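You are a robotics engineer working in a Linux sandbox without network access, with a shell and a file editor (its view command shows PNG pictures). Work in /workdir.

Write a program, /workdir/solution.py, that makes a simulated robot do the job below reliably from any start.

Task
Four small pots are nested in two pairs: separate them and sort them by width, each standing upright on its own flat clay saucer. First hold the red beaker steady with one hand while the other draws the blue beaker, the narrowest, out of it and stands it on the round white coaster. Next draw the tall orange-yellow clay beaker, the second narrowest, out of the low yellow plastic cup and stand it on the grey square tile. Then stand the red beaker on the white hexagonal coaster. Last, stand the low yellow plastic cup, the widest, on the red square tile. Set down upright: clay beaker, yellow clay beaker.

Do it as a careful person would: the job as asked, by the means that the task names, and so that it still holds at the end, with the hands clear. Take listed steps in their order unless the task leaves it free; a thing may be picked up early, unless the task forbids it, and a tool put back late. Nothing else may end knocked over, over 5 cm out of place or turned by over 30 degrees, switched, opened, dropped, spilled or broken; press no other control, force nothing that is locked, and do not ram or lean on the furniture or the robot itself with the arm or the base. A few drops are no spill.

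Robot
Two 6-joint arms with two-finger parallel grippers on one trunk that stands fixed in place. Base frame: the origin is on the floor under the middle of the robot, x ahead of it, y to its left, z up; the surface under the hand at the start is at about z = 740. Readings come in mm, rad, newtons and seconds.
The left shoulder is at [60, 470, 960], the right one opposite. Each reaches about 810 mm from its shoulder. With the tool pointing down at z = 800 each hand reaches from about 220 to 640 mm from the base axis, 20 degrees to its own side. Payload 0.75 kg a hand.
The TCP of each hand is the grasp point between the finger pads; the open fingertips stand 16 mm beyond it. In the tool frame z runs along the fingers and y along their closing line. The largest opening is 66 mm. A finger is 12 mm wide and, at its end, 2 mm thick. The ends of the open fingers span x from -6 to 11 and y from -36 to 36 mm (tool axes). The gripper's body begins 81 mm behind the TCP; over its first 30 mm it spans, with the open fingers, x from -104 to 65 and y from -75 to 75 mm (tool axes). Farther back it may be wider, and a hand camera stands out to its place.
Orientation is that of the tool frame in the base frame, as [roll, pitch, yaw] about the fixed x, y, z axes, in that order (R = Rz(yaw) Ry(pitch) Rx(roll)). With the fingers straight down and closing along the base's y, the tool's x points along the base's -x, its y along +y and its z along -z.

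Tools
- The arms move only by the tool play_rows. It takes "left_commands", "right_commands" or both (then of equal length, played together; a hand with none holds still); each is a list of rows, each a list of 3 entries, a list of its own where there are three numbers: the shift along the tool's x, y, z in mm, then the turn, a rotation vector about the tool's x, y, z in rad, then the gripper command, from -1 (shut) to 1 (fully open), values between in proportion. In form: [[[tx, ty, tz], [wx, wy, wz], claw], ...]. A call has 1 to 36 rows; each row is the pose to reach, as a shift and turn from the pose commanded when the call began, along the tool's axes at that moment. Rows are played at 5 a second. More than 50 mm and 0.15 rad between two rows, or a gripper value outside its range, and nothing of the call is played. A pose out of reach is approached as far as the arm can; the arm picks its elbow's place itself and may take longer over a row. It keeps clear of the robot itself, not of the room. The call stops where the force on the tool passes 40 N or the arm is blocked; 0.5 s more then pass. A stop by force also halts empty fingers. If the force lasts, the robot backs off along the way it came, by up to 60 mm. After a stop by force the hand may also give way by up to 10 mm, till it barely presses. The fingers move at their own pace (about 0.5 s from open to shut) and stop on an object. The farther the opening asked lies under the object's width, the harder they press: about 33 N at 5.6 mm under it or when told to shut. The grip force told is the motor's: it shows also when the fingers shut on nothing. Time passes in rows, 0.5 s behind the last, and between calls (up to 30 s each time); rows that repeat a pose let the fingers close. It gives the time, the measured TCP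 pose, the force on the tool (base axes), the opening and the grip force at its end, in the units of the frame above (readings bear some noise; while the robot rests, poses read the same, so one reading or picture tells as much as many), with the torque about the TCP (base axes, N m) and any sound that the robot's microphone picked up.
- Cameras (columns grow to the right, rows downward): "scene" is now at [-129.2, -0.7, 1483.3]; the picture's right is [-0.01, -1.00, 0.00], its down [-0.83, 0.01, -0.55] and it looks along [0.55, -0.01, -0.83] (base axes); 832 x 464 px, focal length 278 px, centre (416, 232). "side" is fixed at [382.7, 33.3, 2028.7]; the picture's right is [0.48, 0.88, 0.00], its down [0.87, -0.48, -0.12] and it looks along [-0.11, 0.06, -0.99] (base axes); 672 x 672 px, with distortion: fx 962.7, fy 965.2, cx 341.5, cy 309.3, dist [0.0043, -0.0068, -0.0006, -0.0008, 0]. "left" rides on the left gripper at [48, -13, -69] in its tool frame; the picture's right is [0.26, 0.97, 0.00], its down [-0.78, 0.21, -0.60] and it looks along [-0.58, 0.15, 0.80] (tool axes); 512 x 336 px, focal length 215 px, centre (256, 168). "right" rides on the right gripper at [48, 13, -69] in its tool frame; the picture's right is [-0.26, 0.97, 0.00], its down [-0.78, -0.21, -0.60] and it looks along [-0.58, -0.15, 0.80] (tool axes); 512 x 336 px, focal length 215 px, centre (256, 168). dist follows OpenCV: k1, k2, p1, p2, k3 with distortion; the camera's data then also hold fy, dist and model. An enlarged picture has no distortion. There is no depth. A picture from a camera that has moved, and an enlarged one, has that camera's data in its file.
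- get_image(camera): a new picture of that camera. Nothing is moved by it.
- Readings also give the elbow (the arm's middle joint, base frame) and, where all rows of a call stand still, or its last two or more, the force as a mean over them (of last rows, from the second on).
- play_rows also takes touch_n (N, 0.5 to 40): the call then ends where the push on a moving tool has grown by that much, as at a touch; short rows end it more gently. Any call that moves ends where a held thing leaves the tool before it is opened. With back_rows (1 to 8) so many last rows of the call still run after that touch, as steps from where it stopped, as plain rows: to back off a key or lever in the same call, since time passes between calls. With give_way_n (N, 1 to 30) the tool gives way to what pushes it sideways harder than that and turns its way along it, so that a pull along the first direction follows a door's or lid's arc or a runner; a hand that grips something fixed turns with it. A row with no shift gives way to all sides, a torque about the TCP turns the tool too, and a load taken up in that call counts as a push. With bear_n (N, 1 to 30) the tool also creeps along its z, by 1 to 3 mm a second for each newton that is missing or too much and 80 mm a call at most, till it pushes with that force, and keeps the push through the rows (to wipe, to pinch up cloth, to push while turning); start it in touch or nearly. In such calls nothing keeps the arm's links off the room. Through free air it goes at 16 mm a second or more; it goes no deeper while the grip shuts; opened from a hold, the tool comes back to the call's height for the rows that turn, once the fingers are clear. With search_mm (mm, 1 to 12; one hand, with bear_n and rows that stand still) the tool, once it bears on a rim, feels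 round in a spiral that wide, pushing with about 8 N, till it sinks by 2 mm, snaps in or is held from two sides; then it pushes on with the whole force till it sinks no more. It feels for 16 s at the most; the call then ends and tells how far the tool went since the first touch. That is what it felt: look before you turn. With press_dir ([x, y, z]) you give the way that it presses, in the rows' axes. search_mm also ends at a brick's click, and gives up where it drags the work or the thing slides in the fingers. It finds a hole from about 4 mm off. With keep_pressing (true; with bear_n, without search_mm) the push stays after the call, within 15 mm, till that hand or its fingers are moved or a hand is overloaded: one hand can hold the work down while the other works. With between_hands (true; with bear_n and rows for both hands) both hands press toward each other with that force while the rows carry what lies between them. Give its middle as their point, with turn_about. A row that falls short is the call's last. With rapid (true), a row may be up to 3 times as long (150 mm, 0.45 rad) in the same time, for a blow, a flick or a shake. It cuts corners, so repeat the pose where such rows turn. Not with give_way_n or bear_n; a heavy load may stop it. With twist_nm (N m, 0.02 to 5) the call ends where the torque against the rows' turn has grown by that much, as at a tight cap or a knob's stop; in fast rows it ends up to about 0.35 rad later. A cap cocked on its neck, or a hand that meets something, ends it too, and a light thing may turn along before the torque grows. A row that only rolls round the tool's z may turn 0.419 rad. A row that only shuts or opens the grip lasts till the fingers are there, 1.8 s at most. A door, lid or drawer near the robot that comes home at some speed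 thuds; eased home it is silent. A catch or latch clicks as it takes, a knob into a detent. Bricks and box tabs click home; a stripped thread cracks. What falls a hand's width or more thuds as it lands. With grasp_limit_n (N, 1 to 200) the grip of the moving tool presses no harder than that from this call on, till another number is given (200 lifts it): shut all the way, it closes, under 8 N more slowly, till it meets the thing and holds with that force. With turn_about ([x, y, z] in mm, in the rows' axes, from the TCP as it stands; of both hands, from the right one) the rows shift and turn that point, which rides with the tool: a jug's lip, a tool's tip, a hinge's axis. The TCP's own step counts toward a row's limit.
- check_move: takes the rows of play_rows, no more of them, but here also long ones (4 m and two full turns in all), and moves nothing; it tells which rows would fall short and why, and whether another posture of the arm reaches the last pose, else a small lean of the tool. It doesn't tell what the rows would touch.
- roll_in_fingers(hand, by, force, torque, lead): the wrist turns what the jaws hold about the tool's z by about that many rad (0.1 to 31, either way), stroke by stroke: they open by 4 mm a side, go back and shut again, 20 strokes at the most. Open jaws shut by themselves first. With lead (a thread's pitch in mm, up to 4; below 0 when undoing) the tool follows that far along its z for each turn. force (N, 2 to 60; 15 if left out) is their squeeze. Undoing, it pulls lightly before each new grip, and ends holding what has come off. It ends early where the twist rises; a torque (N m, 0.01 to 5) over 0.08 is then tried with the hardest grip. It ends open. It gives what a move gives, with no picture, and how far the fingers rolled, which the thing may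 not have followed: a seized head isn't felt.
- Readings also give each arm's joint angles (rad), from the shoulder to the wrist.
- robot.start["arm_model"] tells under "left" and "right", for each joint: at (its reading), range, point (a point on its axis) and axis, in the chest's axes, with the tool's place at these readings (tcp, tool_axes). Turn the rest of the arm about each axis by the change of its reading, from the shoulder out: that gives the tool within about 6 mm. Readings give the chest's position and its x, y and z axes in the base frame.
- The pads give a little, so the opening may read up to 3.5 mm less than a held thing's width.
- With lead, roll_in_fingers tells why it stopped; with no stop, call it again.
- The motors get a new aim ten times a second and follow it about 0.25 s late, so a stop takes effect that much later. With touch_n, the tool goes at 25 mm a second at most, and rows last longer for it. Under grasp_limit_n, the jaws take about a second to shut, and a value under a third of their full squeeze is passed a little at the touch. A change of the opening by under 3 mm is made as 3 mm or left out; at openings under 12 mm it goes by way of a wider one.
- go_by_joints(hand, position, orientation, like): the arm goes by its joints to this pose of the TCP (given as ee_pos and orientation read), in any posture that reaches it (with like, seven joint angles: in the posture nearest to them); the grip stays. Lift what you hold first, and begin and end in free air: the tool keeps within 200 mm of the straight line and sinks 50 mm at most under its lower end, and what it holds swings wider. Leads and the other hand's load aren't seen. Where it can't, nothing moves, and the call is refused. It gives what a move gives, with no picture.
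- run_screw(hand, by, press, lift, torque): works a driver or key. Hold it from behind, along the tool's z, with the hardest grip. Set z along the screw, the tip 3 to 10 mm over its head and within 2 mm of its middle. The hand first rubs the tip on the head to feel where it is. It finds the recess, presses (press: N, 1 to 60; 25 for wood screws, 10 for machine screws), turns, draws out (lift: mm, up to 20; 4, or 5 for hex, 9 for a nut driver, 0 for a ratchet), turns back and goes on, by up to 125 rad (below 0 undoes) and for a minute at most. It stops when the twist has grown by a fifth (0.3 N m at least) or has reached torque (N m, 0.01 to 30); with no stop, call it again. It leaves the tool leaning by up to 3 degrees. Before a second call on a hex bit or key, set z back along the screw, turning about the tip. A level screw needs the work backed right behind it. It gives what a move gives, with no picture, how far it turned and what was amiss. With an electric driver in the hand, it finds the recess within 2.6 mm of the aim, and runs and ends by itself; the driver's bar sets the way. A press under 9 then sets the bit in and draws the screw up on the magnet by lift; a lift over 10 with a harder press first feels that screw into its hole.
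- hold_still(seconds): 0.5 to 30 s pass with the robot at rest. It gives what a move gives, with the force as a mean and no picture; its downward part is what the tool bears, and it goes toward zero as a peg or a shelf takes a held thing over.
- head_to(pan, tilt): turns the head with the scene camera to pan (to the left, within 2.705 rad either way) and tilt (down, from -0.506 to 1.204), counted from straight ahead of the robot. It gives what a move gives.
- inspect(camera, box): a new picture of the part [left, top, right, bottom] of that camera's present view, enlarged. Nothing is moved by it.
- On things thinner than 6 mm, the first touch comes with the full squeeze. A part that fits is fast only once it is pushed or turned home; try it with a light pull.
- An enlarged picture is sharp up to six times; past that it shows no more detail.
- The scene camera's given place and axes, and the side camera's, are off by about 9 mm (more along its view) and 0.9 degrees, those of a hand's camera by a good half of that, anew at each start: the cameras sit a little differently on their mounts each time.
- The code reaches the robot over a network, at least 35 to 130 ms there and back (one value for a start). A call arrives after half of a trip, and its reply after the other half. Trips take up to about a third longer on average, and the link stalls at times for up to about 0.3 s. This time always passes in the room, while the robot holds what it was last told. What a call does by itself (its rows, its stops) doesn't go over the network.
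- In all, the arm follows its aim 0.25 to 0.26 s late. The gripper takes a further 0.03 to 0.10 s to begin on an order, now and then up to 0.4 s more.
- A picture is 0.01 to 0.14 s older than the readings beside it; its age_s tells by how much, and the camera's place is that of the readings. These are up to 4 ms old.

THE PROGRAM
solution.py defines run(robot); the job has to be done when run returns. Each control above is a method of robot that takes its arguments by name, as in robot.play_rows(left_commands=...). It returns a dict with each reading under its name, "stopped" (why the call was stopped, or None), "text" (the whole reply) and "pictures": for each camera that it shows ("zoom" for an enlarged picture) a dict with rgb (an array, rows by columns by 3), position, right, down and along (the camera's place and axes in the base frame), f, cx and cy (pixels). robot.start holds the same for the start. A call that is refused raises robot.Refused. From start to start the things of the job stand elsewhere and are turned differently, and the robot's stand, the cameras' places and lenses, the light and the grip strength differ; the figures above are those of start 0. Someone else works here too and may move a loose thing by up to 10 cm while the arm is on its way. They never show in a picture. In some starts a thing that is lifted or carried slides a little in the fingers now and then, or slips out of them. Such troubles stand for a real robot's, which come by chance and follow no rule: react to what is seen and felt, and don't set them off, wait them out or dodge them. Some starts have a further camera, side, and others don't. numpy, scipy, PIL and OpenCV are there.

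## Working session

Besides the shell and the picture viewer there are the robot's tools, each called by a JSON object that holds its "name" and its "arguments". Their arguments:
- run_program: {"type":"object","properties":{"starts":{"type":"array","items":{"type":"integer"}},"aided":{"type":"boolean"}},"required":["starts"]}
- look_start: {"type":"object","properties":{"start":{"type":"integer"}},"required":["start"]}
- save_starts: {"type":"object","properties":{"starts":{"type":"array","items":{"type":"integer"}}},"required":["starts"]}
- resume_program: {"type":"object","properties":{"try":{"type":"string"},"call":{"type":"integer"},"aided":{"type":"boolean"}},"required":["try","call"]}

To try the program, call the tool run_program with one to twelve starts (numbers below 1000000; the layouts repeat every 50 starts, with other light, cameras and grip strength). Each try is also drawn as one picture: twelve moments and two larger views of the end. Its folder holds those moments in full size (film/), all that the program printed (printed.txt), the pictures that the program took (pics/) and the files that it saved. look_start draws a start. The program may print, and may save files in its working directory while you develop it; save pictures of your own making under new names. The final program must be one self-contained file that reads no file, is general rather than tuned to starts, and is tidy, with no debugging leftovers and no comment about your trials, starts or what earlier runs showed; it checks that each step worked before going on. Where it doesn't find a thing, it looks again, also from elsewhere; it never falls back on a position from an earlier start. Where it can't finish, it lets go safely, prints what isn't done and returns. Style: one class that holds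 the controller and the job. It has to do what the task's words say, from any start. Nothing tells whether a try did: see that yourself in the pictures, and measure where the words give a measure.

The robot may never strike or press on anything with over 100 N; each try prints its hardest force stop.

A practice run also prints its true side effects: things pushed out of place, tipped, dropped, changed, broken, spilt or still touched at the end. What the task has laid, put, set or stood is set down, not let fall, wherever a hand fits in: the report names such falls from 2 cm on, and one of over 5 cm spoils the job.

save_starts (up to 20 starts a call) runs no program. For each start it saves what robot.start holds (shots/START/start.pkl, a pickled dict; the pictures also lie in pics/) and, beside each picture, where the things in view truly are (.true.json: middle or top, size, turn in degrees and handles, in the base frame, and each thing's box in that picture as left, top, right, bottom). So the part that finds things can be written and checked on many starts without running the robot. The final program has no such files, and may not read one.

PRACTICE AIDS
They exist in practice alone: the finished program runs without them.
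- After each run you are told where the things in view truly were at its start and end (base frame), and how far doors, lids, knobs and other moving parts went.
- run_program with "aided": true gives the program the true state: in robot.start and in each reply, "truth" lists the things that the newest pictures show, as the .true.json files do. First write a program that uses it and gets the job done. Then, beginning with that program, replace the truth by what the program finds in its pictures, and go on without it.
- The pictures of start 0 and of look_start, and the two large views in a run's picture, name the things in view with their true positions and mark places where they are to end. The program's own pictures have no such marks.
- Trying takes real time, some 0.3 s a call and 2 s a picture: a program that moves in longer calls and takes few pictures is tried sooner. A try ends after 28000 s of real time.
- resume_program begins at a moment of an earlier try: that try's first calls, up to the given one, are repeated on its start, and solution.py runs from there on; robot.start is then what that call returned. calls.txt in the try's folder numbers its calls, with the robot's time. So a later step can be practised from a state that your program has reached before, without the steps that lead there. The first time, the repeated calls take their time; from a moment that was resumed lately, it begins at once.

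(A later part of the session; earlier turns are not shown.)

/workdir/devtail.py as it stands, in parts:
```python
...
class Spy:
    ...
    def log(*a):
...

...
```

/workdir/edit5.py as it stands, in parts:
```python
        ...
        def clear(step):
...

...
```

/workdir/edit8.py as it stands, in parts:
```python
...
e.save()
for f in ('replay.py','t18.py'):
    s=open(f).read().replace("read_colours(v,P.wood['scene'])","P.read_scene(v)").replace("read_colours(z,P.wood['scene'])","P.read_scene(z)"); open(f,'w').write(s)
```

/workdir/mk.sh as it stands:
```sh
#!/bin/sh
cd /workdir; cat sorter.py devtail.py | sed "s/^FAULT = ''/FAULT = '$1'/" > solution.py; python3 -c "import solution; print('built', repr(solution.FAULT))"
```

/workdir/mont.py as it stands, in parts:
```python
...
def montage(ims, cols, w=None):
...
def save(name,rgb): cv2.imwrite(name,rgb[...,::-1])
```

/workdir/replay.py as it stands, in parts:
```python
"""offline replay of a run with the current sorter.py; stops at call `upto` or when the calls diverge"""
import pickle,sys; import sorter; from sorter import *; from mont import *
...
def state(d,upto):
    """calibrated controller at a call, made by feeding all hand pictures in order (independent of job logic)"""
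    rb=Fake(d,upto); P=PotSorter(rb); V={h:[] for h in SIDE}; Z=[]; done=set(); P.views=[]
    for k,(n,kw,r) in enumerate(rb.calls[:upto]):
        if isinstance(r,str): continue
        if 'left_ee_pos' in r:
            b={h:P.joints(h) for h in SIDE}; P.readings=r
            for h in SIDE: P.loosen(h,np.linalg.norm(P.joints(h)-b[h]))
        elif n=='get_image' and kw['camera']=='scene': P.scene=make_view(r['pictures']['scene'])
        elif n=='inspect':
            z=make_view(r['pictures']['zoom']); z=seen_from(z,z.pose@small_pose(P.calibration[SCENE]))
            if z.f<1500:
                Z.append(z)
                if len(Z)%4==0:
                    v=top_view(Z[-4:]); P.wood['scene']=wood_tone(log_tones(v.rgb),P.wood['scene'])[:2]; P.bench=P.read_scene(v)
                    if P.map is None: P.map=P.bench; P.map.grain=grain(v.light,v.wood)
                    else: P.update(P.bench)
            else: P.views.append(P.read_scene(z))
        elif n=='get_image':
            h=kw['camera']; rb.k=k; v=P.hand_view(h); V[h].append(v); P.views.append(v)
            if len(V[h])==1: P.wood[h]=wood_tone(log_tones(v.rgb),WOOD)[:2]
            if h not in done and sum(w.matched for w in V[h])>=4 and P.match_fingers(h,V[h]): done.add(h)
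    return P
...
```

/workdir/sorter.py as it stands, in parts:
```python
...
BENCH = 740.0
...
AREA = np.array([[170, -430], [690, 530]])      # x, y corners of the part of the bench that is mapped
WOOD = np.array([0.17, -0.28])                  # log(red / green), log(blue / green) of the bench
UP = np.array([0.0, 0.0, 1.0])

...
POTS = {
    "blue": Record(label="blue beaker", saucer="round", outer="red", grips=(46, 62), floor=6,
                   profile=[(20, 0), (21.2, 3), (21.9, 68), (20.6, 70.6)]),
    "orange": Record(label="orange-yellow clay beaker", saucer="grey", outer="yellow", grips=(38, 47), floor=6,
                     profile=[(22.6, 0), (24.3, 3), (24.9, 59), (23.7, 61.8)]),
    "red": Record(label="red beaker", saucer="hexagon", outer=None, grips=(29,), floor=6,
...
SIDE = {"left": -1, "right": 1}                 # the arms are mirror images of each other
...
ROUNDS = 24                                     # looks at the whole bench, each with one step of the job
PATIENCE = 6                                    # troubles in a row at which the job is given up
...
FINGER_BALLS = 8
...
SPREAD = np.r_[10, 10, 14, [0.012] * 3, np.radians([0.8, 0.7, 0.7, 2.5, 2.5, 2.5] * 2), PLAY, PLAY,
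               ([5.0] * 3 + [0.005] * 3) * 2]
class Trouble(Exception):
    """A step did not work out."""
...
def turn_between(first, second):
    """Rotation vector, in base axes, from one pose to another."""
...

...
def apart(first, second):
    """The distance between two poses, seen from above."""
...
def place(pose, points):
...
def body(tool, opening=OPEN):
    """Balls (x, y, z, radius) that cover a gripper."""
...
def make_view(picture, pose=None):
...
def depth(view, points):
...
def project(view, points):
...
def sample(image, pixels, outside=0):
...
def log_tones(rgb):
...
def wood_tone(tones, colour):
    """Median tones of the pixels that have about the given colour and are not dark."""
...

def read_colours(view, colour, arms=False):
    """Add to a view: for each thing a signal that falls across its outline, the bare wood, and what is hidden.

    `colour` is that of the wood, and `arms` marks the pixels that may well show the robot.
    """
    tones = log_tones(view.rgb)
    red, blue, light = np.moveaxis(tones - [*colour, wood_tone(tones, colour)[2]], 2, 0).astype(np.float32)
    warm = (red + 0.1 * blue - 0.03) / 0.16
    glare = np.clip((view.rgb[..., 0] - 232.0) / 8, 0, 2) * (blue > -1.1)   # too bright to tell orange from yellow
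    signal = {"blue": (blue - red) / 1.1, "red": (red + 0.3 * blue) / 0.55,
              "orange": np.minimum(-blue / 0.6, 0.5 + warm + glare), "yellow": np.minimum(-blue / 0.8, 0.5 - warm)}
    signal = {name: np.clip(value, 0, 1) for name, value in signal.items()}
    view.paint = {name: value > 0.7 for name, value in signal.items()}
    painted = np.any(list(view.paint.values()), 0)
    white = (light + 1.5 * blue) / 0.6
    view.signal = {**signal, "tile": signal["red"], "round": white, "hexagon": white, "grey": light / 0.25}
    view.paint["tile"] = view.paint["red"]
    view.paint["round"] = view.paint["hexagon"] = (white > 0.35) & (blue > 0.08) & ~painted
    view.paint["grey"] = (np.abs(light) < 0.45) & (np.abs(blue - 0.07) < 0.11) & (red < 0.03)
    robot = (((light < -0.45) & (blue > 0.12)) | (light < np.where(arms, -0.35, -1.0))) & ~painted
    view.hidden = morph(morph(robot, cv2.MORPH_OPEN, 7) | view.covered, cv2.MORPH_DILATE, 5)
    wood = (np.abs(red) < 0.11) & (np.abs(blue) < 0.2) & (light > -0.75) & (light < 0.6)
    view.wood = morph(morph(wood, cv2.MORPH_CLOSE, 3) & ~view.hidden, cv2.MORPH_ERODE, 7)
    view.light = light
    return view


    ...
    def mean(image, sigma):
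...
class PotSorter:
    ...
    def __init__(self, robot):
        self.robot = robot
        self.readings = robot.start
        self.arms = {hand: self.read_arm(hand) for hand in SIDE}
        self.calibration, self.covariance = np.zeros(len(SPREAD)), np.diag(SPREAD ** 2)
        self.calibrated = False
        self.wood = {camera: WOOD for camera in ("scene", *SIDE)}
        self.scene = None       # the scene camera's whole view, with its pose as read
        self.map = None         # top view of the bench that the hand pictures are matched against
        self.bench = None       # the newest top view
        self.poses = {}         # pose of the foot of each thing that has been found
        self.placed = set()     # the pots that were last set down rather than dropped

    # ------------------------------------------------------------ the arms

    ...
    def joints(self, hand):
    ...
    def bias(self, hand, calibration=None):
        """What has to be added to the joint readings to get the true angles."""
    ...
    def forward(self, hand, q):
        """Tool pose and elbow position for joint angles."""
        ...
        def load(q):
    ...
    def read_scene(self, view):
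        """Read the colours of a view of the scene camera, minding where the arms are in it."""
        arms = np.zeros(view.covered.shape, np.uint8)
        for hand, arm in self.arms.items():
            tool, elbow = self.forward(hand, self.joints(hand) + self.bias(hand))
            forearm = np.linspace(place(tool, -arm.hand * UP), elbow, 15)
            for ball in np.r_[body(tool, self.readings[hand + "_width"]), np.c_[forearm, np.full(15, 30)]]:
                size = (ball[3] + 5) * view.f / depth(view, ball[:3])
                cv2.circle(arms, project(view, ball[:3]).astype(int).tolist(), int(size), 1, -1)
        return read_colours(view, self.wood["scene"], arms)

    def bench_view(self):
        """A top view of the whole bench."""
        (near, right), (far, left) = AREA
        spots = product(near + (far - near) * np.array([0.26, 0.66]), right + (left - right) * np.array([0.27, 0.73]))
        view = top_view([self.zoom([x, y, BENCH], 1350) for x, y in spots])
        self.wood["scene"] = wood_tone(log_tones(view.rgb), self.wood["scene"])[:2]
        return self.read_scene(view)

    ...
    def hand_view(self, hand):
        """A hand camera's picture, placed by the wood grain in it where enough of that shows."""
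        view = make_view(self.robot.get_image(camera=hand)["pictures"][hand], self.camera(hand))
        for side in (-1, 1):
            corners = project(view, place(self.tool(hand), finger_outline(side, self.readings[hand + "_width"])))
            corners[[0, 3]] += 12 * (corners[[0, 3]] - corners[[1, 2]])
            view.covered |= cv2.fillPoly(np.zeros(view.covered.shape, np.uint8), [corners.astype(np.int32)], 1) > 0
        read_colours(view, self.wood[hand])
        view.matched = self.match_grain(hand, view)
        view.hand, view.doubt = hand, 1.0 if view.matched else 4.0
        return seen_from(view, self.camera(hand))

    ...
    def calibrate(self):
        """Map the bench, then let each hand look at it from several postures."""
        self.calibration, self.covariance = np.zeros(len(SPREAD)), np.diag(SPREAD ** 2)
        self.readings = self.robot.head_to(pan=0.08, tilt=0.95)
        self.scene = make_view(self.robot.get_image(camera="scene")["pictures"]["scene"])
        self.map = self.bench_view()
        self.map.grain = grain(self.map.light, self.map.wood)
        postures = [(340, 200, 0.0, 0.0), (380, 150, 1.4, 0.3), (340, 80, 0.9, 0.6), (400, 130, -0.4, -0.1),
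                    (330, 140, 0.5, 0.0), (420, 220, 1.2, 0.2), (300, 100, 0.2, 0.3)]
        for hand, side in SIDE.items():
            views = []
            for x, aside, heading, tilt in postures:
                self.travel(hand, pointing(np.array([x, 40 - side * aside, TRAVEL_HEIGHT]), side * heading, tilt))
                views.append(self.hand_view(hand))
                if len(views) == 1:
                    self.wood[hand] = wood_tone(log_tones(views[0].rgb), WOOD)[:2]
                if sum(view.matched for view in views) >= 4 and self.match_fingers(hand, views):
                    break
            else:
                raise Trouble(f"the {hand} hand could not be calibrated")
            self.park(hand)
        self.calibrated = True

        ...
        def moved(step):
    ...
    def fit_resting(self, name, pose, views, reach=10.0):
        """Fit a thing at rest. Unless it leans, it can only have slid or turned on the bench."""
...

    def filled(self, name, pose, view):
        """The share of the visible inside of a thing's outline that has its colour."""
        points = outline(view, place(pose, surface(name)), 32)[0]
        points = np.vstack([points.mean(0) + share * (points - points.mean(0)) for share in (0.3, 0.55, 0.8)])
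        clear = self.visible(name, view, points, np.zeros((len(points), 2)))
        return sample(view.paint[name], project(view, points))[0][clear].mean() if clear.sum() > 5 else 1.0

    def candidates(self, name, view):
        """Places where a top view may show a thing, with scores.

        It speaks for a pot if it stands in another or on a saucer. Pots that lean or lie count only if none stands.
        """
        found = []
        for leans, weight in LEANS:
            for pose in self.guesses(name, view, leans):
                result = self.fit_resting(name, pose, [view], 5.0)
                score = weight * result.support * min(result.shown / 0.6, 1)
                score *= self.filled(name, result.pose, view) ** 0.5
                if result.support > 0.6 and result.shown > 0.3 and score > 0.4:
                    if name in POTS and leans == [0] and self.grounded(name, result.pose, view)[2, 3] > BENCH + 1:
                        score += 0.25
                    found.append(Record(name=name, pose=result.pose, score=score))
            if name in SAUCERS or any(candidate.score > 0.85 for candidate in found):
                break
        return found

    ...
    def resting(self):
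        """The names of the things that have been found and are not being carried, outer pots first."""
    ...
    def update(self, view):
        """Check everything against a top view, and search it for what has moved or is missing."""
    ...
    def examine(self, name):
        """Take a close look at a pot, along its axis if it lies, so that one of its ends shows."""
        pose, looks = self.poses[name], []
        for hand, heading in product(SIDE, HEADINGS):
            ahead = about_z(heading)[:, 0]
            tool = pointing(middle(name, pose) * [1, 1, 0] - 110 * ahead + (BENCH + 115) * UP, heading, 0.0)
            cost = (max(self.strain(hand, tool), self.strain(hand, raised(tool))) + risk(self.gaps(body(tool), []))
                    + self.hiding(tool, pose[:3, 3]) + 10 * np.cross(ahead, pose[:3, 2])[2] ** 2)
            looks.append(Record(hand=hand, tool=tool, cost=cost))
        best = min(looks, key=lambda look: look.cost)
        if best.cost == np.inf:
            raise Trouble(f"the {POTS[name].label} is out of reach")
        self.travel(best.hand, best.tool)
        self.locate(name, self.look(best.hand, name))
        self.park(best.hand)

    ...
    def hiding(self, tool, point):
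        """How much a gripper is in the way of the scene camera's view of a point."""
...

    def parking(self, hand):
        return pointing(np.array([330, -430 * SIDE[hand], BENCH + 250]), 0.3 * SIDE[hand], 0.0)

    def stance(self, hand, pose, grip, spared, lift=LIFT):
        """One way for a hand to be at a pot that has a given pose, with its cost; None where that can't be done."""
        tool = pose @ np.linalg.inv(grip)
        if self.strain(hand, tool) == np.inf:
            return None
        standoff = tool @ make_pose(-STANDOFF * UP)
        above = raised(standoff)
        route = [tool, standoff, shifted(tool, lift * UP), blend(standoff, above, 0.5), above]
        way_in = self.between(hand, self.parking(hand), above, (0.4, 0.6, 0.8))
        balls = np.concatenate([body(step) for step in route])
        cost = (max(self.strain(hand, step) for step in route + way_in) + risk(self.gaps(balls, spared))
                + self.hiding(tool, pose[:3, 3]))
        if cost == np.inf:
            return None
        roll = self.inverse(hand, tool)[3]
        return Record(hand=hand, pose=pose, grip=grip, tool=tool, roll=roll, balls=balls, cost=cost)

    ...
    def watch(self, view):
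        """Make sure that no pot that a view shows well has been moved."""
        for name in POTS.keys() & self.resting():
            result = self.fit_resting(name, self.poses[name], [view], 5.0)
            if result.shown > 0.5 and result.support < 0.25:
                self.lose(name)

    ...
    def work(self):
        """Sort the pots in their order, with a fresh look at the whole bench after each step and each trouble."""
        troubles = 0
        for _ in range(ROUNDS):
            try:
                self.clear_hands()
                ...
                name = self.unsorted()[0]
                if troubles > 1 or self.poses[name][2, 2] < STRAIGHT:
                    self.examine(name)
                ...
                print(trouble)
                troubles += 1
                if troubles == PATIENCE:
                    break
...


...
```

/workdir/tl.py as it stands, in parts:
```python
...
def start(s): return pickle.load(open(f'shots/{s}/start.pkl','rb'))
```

{"name": "save_starts", "arguments": {"starts": [270,271,272,273,274,275,276,277,278,279,280,281,282,283,284,285,286,287,288,289]}}

```text
shots/270: start.pkl, pics/000_scene.true.json, pics/000_right.true.json, pics/000_left.true.json, pics/000_side.true.json
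shots/271: start.pkl, pics/000_scene.true.json, pics/000_right.true.json, pics/000_left.true.json, pics/000_side.true.json
shots/272: start.pkl, pics/000_scene.true.json, pics/000_right.true.json, pics/000_left.true.json, pics/000_side.true.json
shots/273: start.pkl, pics/000_scene.true.json, pics/000_right.true.json, pics/000_left.true.json, pics/000_side.true.json
shots/274: start.pkl, pics/000_scene.true.json, pics/000_right.true.json, pics/000_left.true.json, pics/000_side.true.json
shots/275: start.pkl, pics/000_scene.true.json, pics/000_right.true.json, pics/000_left.true.json, pics/000_side.true.json
shots/276: start.pkl, pics/000_scene.true.json, pics/000_right.true.json, pics/000_left.true.json, pics/000_side.true.json
shots/277: start.pkl, pics/000_scene.true.json, pics/000_right.true.json, pics/000_left.true.json, pics/000_side.true.json
shots/278: start.pkl, pics/000_scene.true.json, pics/000_right.true.json, pics/000_left.true.json, pics/000_side.true.json
shots/279: start.pkl, pics/000_scene.true.json, pics/000_right.true.json, pics/000_left.true.json, pics/000_side.true.json
shots/280: start.pkl, pics/000_scene.true.json, pics/000_right.true.json, pics/000_left.true.json, pics/000_side.true.json
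shots/281: start.pkl, pics/000_scene.true.json, pics/000_right.true.json, pics/000_left.true.json, pics/000_side.true.json
shots/282: start.pkl, pics/000_scene.true.json, pics/000_right.true.json, pics/000_left.true.json, pics/000_side.true.json
shots/283: start.pkl, pics/000_scene.true.json, pics/000_right.true.json, pics/000_left.true.json, pics/000_side.true.json
shots/284: start.pkl, pics/000_scene.true.json, pics/000_right.true.json, pics/000_left.true.json, pics/000_side.true.json
shots/285: start.pkl, pics/000_scene.true.json, pics/000_right.true.json, pics/000_left.true.json, pics/000_side.true.json
shots/286: start.pkl, pics/000_scene.true.json, pics/000_right.true.json, pics/000_left.true.json, pics/000_side.true.json
shots/287: start.pkl, pics/000_scene.true.json, pics/000_right.true.json, pics/000_left.true.json, pics/000_side.true.json
shots/288: start.pkl, pics/000_scene.true.json, pics/000_right.true.json, pics/000_left.true.json, pics/000_side.true.json
shots/289: start.pkl, pics/000_scene.true.json, pics/000_right.true.json, pics/000_left.true.json, pics/000_side.true.json
```

```bash
cd /workdir && cat > cast.py <<'E'
"""wood colour, light, noise per camera in the saved starts"""
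import pickle,glob,os,json; from sorter import *
np.set_printoptions(suppress=True,linewidth=200,precision=2)
out={}
for d in sorted(glob.glob('shots/*'),key=lambda d:int(d[6:])):
    st=pickle.load(open(d+'/start.pkl','rb')); r={}
    for cam in ('scene','left','right'):
        v=make_view(st['pictures'][cam])
        X,Y=np.meshgrid(np.arange(310,500,3.),np.arange(-150,450,3.)); pts=np.dstack([X,Y,0*X+BENCH])
        px=project(v,pts); t=sample(log_tones(v.rgb),px,(np.nan,)*3).reshape(-1,3); t=t[np.isfinite(t).all(1)&(depth(v,pts).ravel()>10)]
        if len(t)<1500: r[cam]=[np.nan]*5; continue
        t=t[t[:,2]>np.percentile(t[:,2],90)-0.7]
        g=v.rgb.astype(np.float32).mean(2); lap=np.abs(cv2.filter2D(g,-1,np.array([[1,-2,1],[-2,4,-2],[1,-2,1.]])))
        r[cam]=[*np.median(t,0),np.median(lap)/6/0.6745,(sample(v.rgb.max(2),px)>250).mean()]
    out[int(d[6:])]=r
pickle.dump(out,open('cast.pkl','wb'))
for cam in ('scene','left','right'):
    K=np.array(list(out)); A=np.array([out[k][cam] for k in K]); ok=np.isfinite(A[:,0]); K,A=K[ok],A[ok]
    print(cam,len(K))
    for i,n in enumerate(['r/g','b/g','light','noise','sat']):
        o=np.argsort(A[:,i]); print('  ',n,'med %.2f'%np.median(A[:,i]),'low',' '.join(f'{K[j]}:{A[j,i]:.2f}' for j in o[:6]),'| high',' '.join(f'{K[j]}:{A[j,i]:.2f}' for j in o[::-1][:7]))
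E
python3 cast.py
```

```text
scene 180
   r/g med 0.17 low 183:-0.03 264:0.06 186:0.11 25:0.11 6:0.12 217:0.12 | high 106:0.48 213:0.29 173:0.24 29:0.24 160:0.24 225:0.22 152:0.22
   b/g med -0.29 low 106:-0.48 203:-0.37 208:-0.35 213:-0.35 212:-0.33 24:-0.33 | high 128:-0.18 183:-0.19 264:-0.19 171:-0.22 229:-0.23 6:-0.24 186:-0.24
   light med 4.89 low 174:4.67 10:4.68 288:4.69 279:4.70 217:4.70 133:4.71 | high 39:5.36 18:5.27 30:5.14 274:5.14 176:5.13 222:5.12 124:5.11
   noise med 0.91 low 185:0.41 0:0.49 178:0.49 134:0.49 263:0.49 162:0.49 | high 153:1.65 172:1.65 136:1.56 210:1.56 271:1.56 5:1.56 183:1.48
   sat med 0.00 low 0:0.00 1:0.00 2:0.00 3:0.00 4:0.00 6:0.00 | high 39:0.36 18:0.11 211:0.06 176:0.04 274:0.03 267:0.03 30:0.03
left 180
   r/g med 0.17 low 222:0.10 238:0.11 230:0.11 202:0.11 233:0.12 274:0.12 | high 220:0.39 10:0.28 38:0.24 36:0.23 213:0.22 167:0.22 122:0.22
   b/g med -0.28 low 220:-0.44 10:-0.36 36:-0.35 208:-0.34 25:-0.34 164:-0.34 | high 269:-0.19 202:-0.22 132:-0.22 230:-0.23 222:-0.23 201:-0.23 204:-0.23
   light med 4.86 low 259:4.61 216:4.64 14:4.66 226:4.66 138:4.66 262:4.67 | high 39:5.24 220:5.18 137:5.14 274:5.14 185:5.11 22:5.10 129:5.10
   noise med 0.82 low 172:0.41 125:0.41 35:0.41 18:0.41 289:0.41 235:0.41 | high 175:1.65 227:1.65 163:1.56 169:1.48 266:1.48 274:1.48 30:1.40
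   sat med 0.00 low 0:0.00 1:0.00 2:0.00 3:0.00 4:0.00 5:0.00 | high 220:0.32 39:0.08 274:0.02 227:0.01 185:0.01 169:0.01 166:0.01
right 180
   r/g med 0.18 low 289:0.08 284:0.10 269:0.11 207:0.12 155:0.12 222:0.12 | high 29:0.26 7:0.24 217:0.24 138:0.23 32:0.23 187:0.22 133:0.22
   b/g med -0.28 low 273:-0.34 133:-0.34 106:-0.33 187:-0.33 217:-0.32 259:-0.32 | high 135:-0.21 269:-0.21 222:-0.22 271:-0.22 155:-0.22 207:-0.23 202:-0.24
   light med 4.86 low 168:4.57 201:4.57 24:4.59 252:4.64 267:4.65 17:4.68 | high 39:5.20 257:5.17 222:5.11 136:5.10 38:5.08 274:5.05 128:5.04
   noise med 0.82 low 209:0.33 203:0.33 25:0.41 208:0.41 166:0.41 168:0.41 | high 167:1.98 165:1.65 237:1.65 184:1.56 152:1.56 238:1.48 158:1.48
   sat med 0.00 low 0:0.00 1:0.00 2:0.00 3:0.00 4:0.00 5:0.00 | high 39:0.04 257:0.02 136:0.01 36:0.01 38:0.01 225:0.01 128:0.00
```

```bash
cd /workdir && cat mont.py; python3 - <<'E'
import pickle,numpy as np,cv2
from mont import *
ims=[]
for k,c in [(106,'scene'),(183,'scene'),(213,'scene'),(128,'scene'),(39,'scene'),(264,'scene'),(220,'left'),(269,'left'),(289,'right')]:
    im=pickle.load(open(f'shots/{k}/start.pkl','rb'))['pictures'][c]['rgb']
    im=im[90:326,236:596] if c=='scene' else im
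    im=cv2.resize(im,(450,295)); cv2.putText(im,f'{k} {c}',(5,20),0,.6,(255,255,255),2); ims.append(im)
save('v/a.png',montage(ims,3,w=450))
E
```

```text
import cv2, numpy as np
def montage(ims, cols, w=None):
    if w: ims=[cv2.resize(i,(w,int(i.shape[0]*w/i.shape[1])),interpolation=cv2.INTER_AREA if w<i.shape[1] else cv2.INTER_CUBIC) for i in ims]
    H=max(i.shape[0] for i in ims); W=max(i.shape[1] for i in ims)
    rows=(len(ims)+cols-1)//cols
    o=np.zeros((rows*H,cols*W,3),np.uint8)
    for k,i in enumerate(ims):
        r,c=divmod(k,cols); o[r*H:r*H+i.shape[0],c*W:c*W+i.shape[1]]=i
    return o
def save(name,rgb): cv2.imwrite(name,rgb[...,::-1])
```

View /workdir/v/a.png

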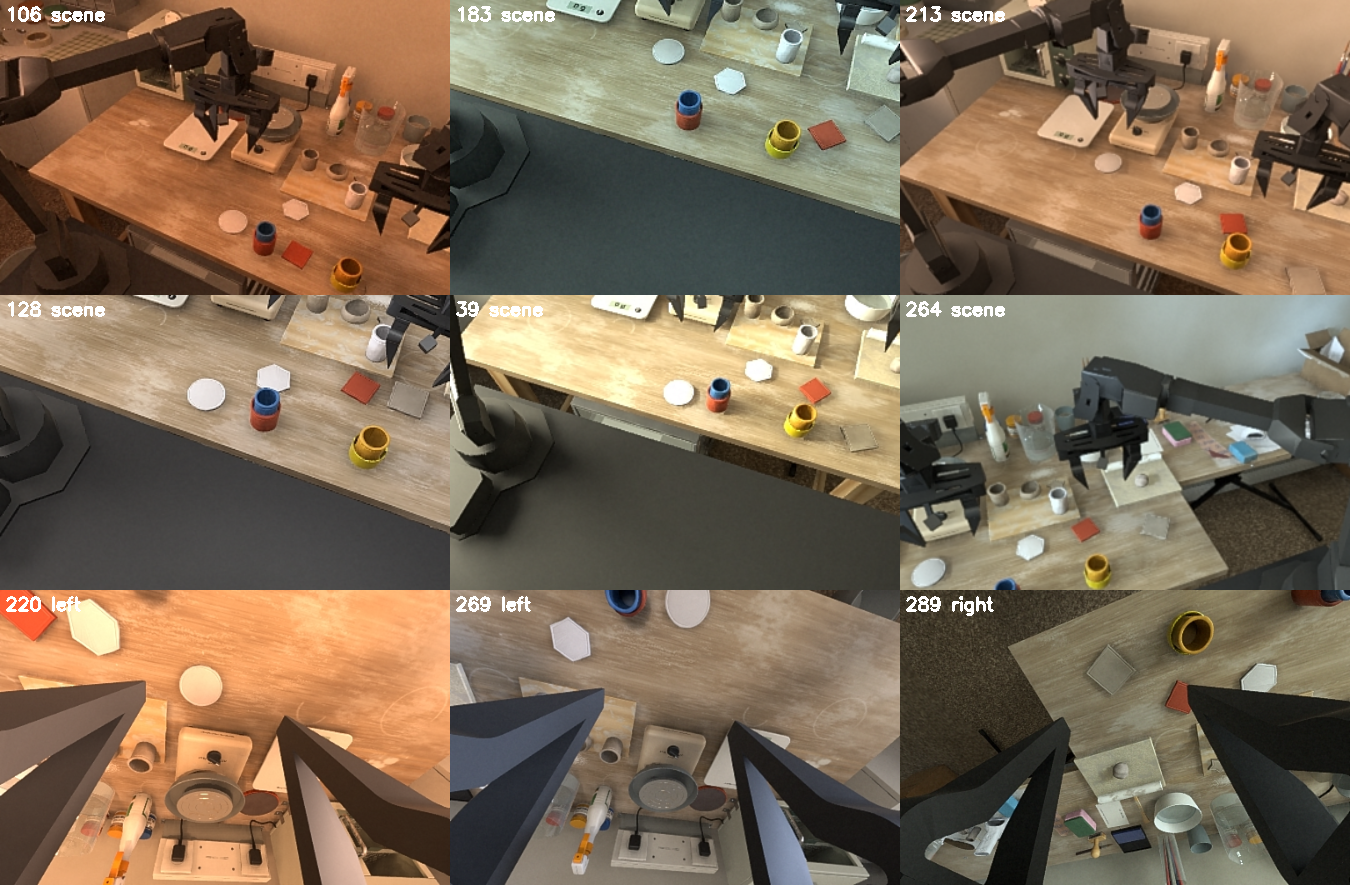

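```bash
cd /workdir && cat > t32.py <<'E'
import sys; from replay import *
def mask(P,view):
    arms = np.zeros(view.covered.shape, np.uint8)
    for hand, arm in P.arms.items():
        tool, elbow = P.forward(hand, P.joints(hand) + P.bias(hand))
        forearm = np.linspace(place(tool, -arm.hand * UP), elbow, 15)
        for ball in np.r_[body(tool, P.readings[hand + "_width"]), np.c_[forearm, np.full(15, 30)]]:
            size = (ball[3] + 5) * view.f / depth(view, ball[:3])
            cv2.circle(arms, project(view, ball[:3]).astype(int).tolist(), int(size), 1, -1)
    return arms
ims=[]
for k in map(int,sys.argv[2:]):
    P=state(sys.argv[1],k); v=P.views[-1]; im=v.rgb.copy(); im[v.hidden]=im[v.hidden]*0.6+np.array([100,0,100])
    cv2.drawContours(im,cv2.findContours(mask(P,v),cv2.RETR_LIST,cv2.CHAIN_APPROX_NONE)[0],-1,(0,255,0),2); ims.append(im)
print(P.arms['left'].hand)
save('v/a.png',montage(ims,2,w=640))
E
python3 t32.py 015_start115 211 242 76 173
```

```text
199.81806725118727
```

View /workdir/v/a.png

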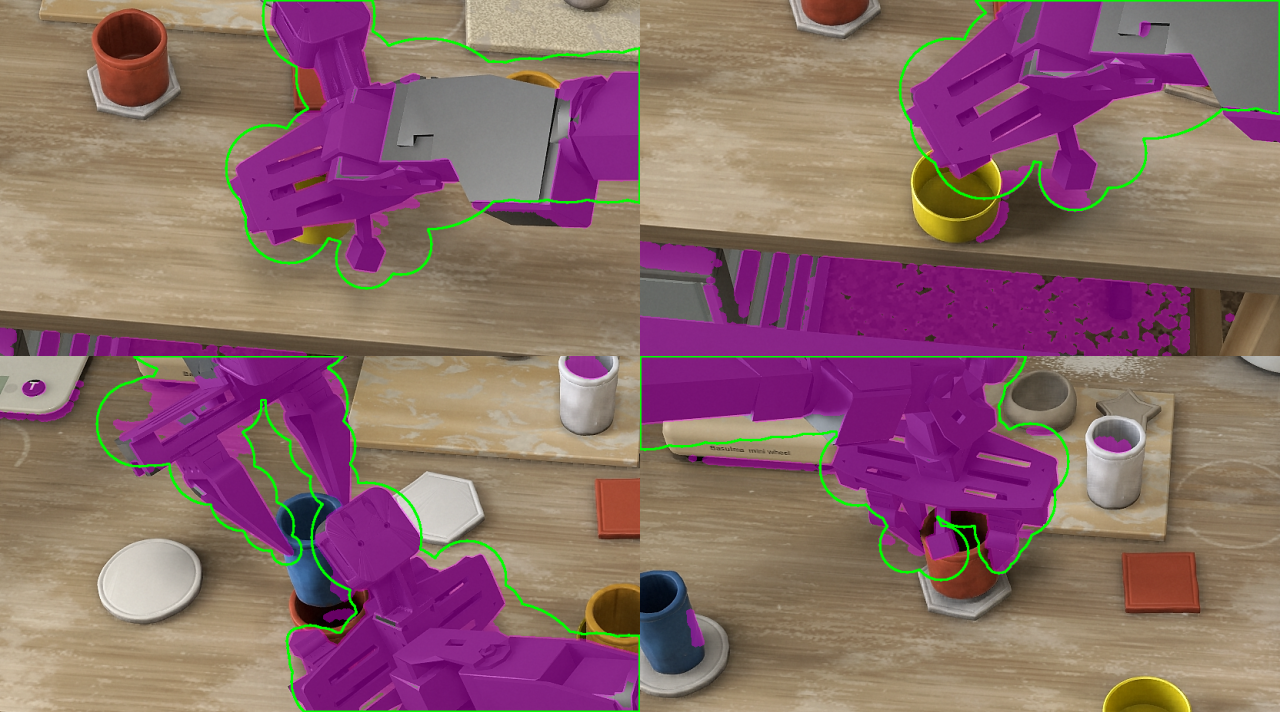

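```bash
cd /workdir && cat > edit20.py <<'E'
src=open('sorter.py').read()
def rep(a,b):
    global src
    assert src.count(a)==1,(src.count(a),a)
    src=src.replace(a,b)
rep('''WOOD = np.array([0.17, -0.28])                  # log(red / green), log(blue / green) of the bench
''','''STRIP = np.array([[310, -150], [500, 450]])     # and of a part that is mostly bare wood
''')
rep('''def read_colours(view, colour, arms=False):
    """Add to a view: for each thing a signal that falls across its outline, the bare wood, and what is hidden.

    `colour` is that of the wood, and `arms` marks the pixels that may well show the robot.
    """''','''def wood_colour(view):
    """The colour that a camera gives to the bench, as log(red / green) and log(blue / green)."""
    points = np.dstack([*np.meshgrid(*np.linspace(*STRIP, 100).T), np.full((100, 100), BENCH)])
    pixels, tones = project(view, points), log_tones(view.rgb)
    shown = sample(view.covered, pixels, 1) == 0
    if shown.sum() < 200:
        raise Trouble("the bench does not show")
    return wood_tone(tones, np.median(sample(tones, pixels)[shown], 0)[:2])[:2]


def read_colours(view, colour, arms=0):
    """Add to a view: for each thing a signal that falls across its outline, the bare wood, and what is hidden.

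    `colour` is that of the wood. `arms` is 1 where the fingers may show, and 2 for the rest of the arms, which glints.
    """''')
rep('''    robot = (((light < -0.45) & (blue > 0.12)) | (light < np.where(arms, -0.35, -1.0))) & ~painted
''','''    robot = (((blue > 0.12) & ((light < -0.45) | (arms == 2))) | (light < np.where(arms, -0.35, -1.0))) & ~painted
''')
rep('''        self.wood = {camera: WOOD for camera in ("scene", *SIDE)}
''','''        self.wood = {}          # the colour of the bench in each camera
''')
rep('''        self.placed = set()     # the pots that were last set down rather than dropped
''','''        self.placed = set()     # the pots that were last set down rather than dropped
        self.setbacks = []      # the poses of the tools at each trouble since a step last worked
''')
rep('''            for ball in np.r_[body(tool, self.readings[hand + "_width"]), np.c_[forearm, np.full(15, 30)]]:
                size = (ball[3] + 5) * view.f / depth(view, ball[:3])
                cv2.circle(arms, project(view, ball[:3]).astype(int).tolist(), int(size), 1, -1)
''','''            balls = np.r_[body(tool, self.readings[hand + "_width"]), np.c_[forearm, np.full(15, 30)]]
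            for index, ball in enumerate(balls):
                centre, size = project(view, ball[:3]), (ball[3] + 5) * view.f / depth(view, ball[:3])
                cv2.circle(arms, centre.astype(int).tolist(), int(size), 1 if index < FINGER_BALLS else 2, -1)
''')
rep('''        self.wood["scene"] = wood_tone(log_tones(view.rgb), self.wood["scene"])[:2]
''','''        self.wood["scene"] = wood_colour(view)
''')
rep('''        read_colours(view, self.wood[hand])
        view.matched''','''        if hand not in self.wood:
            self.wood[hand] = wood_colour(view)
        read_colours(view, self.wood[hand])
        view.matched''')
rep('''                if len(views) == 1:
                    self.wood[hand] = wood_tone(log_tones(views[0].rgb), WOOD)[:2]
''','')
rep('''        self.calibration, self.covariance = np.zeros(len(SPREAD)), np.diag(SPREAD ** 2)
        self.readings = self.robot.head_to''','''        self.calibration, self.covariance, self.wood = np.zeros(len(SPREAD)), np.diag(SPREAD ** 2), {}
        self.readings = self.robot.head_to''')
# positive evidence for a moved pot
rep('''    def filled(self, name, pose, view):
        """The share of the visible inside of a thing's outline that has its colour."""''','''    def filled(self, name, pose, view, mask):
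        """The share of the visible inside of a thing's outline that a mask covers."""''')
rep('''sample(view.paint[name], project(view, points))[0][clear]''','''sample(mask, project(view, points))[0][clear]''')
rep('''self.filled(name, result.pose, view) ** 0.5''','''self.filled(name, result.pose, view, view.paint[name]) ** 0.5''')
rep('''        """Make sure that no pot that a view shows well has been moved."""
        for name in POTS.keys() & self.resting():
            result = self.fit_resting(name, self.poses[name], [view], 5.0)
            if result.shown > 0.5 and result.support < 0.25:
''','''        """Make sure that a view shows no bare wood where a pot should be."""
        for name in POTS.keys() & self.resting():
            pose = self.poses[name]
            result = self.fit_resting(name, pose, [view], 5.0)
            if result.shown > 0.5 and result.support < 0.25 and self.filled(name, pose, view, view.wood) > 0.1:
''')
# vary the posture after repeated troubles
rep('''    def parking(self, hand):
''','''    def wariness(self, hand, tool):
        """How much a tool pose is like those at which troubles have kept coming."""
        return sum(4 * max(1 - np.linalg.norm(turn_between(tools[hand], tool)) / 0.7, 0)
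                   for tools in self.setbacks[1:] if apart(tools[hand], tool) < 120)

    def parking(self, hand):
''')
rep('''                + self.hiding(tool, pose[:3, 3]))
        if cost''','''                + self.hiding(tool, pose[:3, 3]) + self.wariness(hand, tool))
        if cost''')
rep('''                    + self.hiding(tool, pose[:3, 3]) + 10 * np.cross(ahead, pose[:3, 2])[2] ** 2)
''','''                    + self.hiding(tool, pose[:3, 3]) + self.wariness(hand, tool)
                    + 10 * np.cross(ahead, pose[:3, 2])[2] ** 2)
''')
rep('''        troubles = 0
        for _ in range(ROUNDS):''','''        for _ in range(ROUNDS):''')
rep('''if troubles > 1 or''','''if len(self.setbacks) > 1 or''')
rep('''                troubles = 0
''','''                self.setbacks.clear()
''')
rep('''                troubles += 1
                if troubles == PATIENCE:''','''                self.setbacks.append({hand: self.tool(hand) for hand in SIDE})
                if len(self.setbacks) == PATIENCE:''')
open('sorter.py','w').write(src)
r=open('replay.py').read()
r=r.replace("P.wood['scene']=wood_tone(log_tones(v.rgb),P.wood['scene'])[:2]","P.wood['scene']=wood_colour(v)").replace("            if len(V[h])==1: P.wood[h]=wood_tone(log_tones(v.rgb),WOOD)[:2]\n","")
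open('replay.py','w').write(r)
E
python3 edit20.py && awk 'length>120{print FILENAME":"FNR": "length": "$0}' sorter.py
python3 - <<'E'
from replay import *
P=state('015_start106',22); print(P.wood,[v.matched for v in P.views]); P.update(P.bench); print({n:p[:3,3].round() for n,p in P.poses.items()})
import sorter_014 as old
for k in (211,242):
    P=state('015_start115',k); v=P.views[-1]; r=P.fit_resting('orange',P.poses['orange'],[v],5.); print(k,r.shown,r.support,P.filled('orange',P.poses['orange'],v,v.wood),P.wood)
E
for d in runs/01[2-5]_*; do awk '/SURVEY/{exit} /view .* False/{n++} END{if(n)print FILENAME,n}' $d/log.txt; done
```

```text
{'scene': array([ 0.47, -0.48], dtype=float32), 'left': array([ 0.2 , -0.32], dtype=float32)} [True, True, True, True, True, True, True]
{'red': array([378., 195., 740.]), 'yellow': array([377.,  -4., 740.]), 'orange': array([377.,  -4., 744.]), 'blue': array([377., 195., 746.]), 'round': array([410., 296., 740.]), 'hexagon': array([526., 166., 740.]), 'tile': array([395., 114., 740.]), 'grey': array([360., -87., 740.])}
211 0.1875 1.0 1.0 {'scene': array([ 0.12, -0.21], dtype=float32), 'left': array([ 0.12, -0.21], dtype=float32), 'right': array([ 0.11, -0.17], dtype=float32)}
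242 0.0 0.0 1.0 {'scene': array([ 0.12, -0.2 ], dtype=float32), 'left': array([ 0.12, -0.21], dtype=float32), 'right': array([ 0.11, -0.17], dtype=float32)}
runs/012_start22/log.txt 1
runs/013_start30/log.txt 2
runs/015_start106/log.txt 42
runs/015_start109/log.txt 1
```

```bash
cd /workdir && for d in 012_start22 013_start30 015_start109; do echo $d; awk '/SURVEY/{exit} /view|fingers/{print}' runs/$d/log.txt; done; cat > blur.py <<'E'
import pickle,glob; from sorter import *
out={}
for d in sorted(glob.glob('shots/*'),key=lambda d:int(d[6:])):
    st=pickle.load(open(d+'/start.pkl','rb')); r={}
    for cam in ('scene','left','right'):
        g=st['pictures'][cam]['rgb'].astype(np.float32).mean(2)
        grad=np.hypot(cv2.Sobel(g,-1,1,0),cv2.Sobel(g,-1,0,1))/8
        rng=cv2.morphologyEx(g,cv2.MORPH_GRADIENT,np.ones((9,9),np.uint8)); peak=(grad>=cv2.dilate(grad,np.ones((3,3),np.uint8)))&(rng>60)
        r[cam]=np.percentile((grad/np.maximum(rng,1))[peak],75)
    r['f']=st['pictures']['scene']['f']; r['fl']=st['pictures']['left']['f']; r['z']=st['pictures']['scene']['position'][2]; r['chest']=st['chest position'][2]
    out[int(d[6:])]=r
K=np.array(list(out))
for c in ('scene','left','right','f','fl','z','chest'):
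    A=np.array([out[k][c] for k in K]); o=np.argsort(A); print(c,'med %.2f'%np.median(A),' '.join(f'{K[j]}:{A[j]:.2f}' for j in o[:8]),'|',' '.join(f'{K[j]}:{A[j]:.2f}' for j in o[-3:]))
E
python3 blur.py
```

```text
012_start22
[10 13s]   view left True [-11.6  -1.2  -0.7]
[12 19s]   view left True [ 0.1  0.6 -4.1]
[14 23s]   view left True [-1.6  0.7  0.4]
[16 29s]   view left True [3.6 0.2 3.3]
[16 29s] fingers left True [ 1.5 -1.6 -3.5]
[19 38s]   view right True [ 2.8 -0.3 -1.1]
[21 44s]   view right True [-4.5  4.1 -1.6]
[23 47s]   view right False [0. 0. 0.]
[25 54s]   view right True [-1.1  1.8 -0.8]
[27 58s]   view right True [ 0.2  3.7 -0.3]
[27 58s] fingers right True [-3.8 -0.6 -2.8]
013_start30
[10 13s]   view left True [-3.9 -8.8  1.6]
[12 20s]   view left True [-1.2 -1.9 -0.7]
[14 23s]   view left False [0. 0. 0.]
[16 29s]   view left True [ 3.8  3.2 -0.3]
[18 34s]   view left True [-1.3  2.7  2.9]
[18 34s] fingers left True [  2.   -6.3 -11.1]
[21 42s]   view right True [-8.5  2.5  4.5]
[23 49s]   view right False [0. 0. 0.]
[25 53s]   view right True [ 2.3 -1.8 -5.6]
[27 59s]   view right True [-0.  -2.5  2.2]
[29 63s]   view right True [ 1.  -0.6  1.8]
[29 63s] fingers right True [-2.4  0.9 -4.3]
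015_start109
[10 14s]   view left True [-0.9 -9.8  0.7]
[12 20s]   view left True [-3.5 -0.9 -0.8]
[14 24s]   view left True [-1.  -0.6  0.7]
[16 30s]   view left True [0.9 1.1 0.6]
[16 30s] fingers left True [-2.3 -0.6 -0.4]
[19 39s]   view right True [ 6.9  3.7 -5.9]
[21 45s]   view right False [0. 0. 0.]
[23 49s]   view right True [-4.2  3.1  4.3]
[25 55s]   view right True [ 3.5 -3.   0.1]
[27 60s]   view right True [-1.3  2.6  5. ]
[27 60s] fingers right True [ 1.7 -0.1 13.3]
scene med 0.40 224:0.31 5:0.32 136:0.33 176:0.33 210:0.33 183:0.33 272:0.33 177:0.34 | 280:0.43 37:0.43 121:0.43
left med 0.41 128:0.32 5:0.32 20:0.33 207:0.33 224:0.34 10:0.34 281:0.34 251:0.34 | 134:0.44 211:0.44 133:0.44
right med 0.40 263:0.33 34:0.33 239:0.33 14:0.34 209:0.34 202:0.34 272:0.34 13:0.34 | 127:0.43 4:0.43 174:0.44
f med 324.40 255:276.70 237:276.70 173:276.90 38:277.10 284:277.30 220:277.50 0:277.50 257:279.20 | 268:382.00 211:385.40 10:385.50
fl med 215.20 0:215.20 1:215.20 2:215.20 3:215.20 4:215.20 5:215.20 6:215.20 7:215.20 | 287:215.20 288:215.20 289:215.20
z med 1483.80 5:1465.80 169:1468.20 124:1468.40 260:1468.50 261:1468.90 39:1470.50 210:1470.50 138:1470.70 | 202:1504.50 134:1505.00 256:1505.30
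chest med 960.00 179:959.70 12:959.80 137:959.80 29:959.80 181:959.80 219:959.80 229:959.80 15:959.90 | 267:960.20 132:960.30 232:960.30
```

```bash
cd /workdir && ./mk.sh
```

```text
built ''
```

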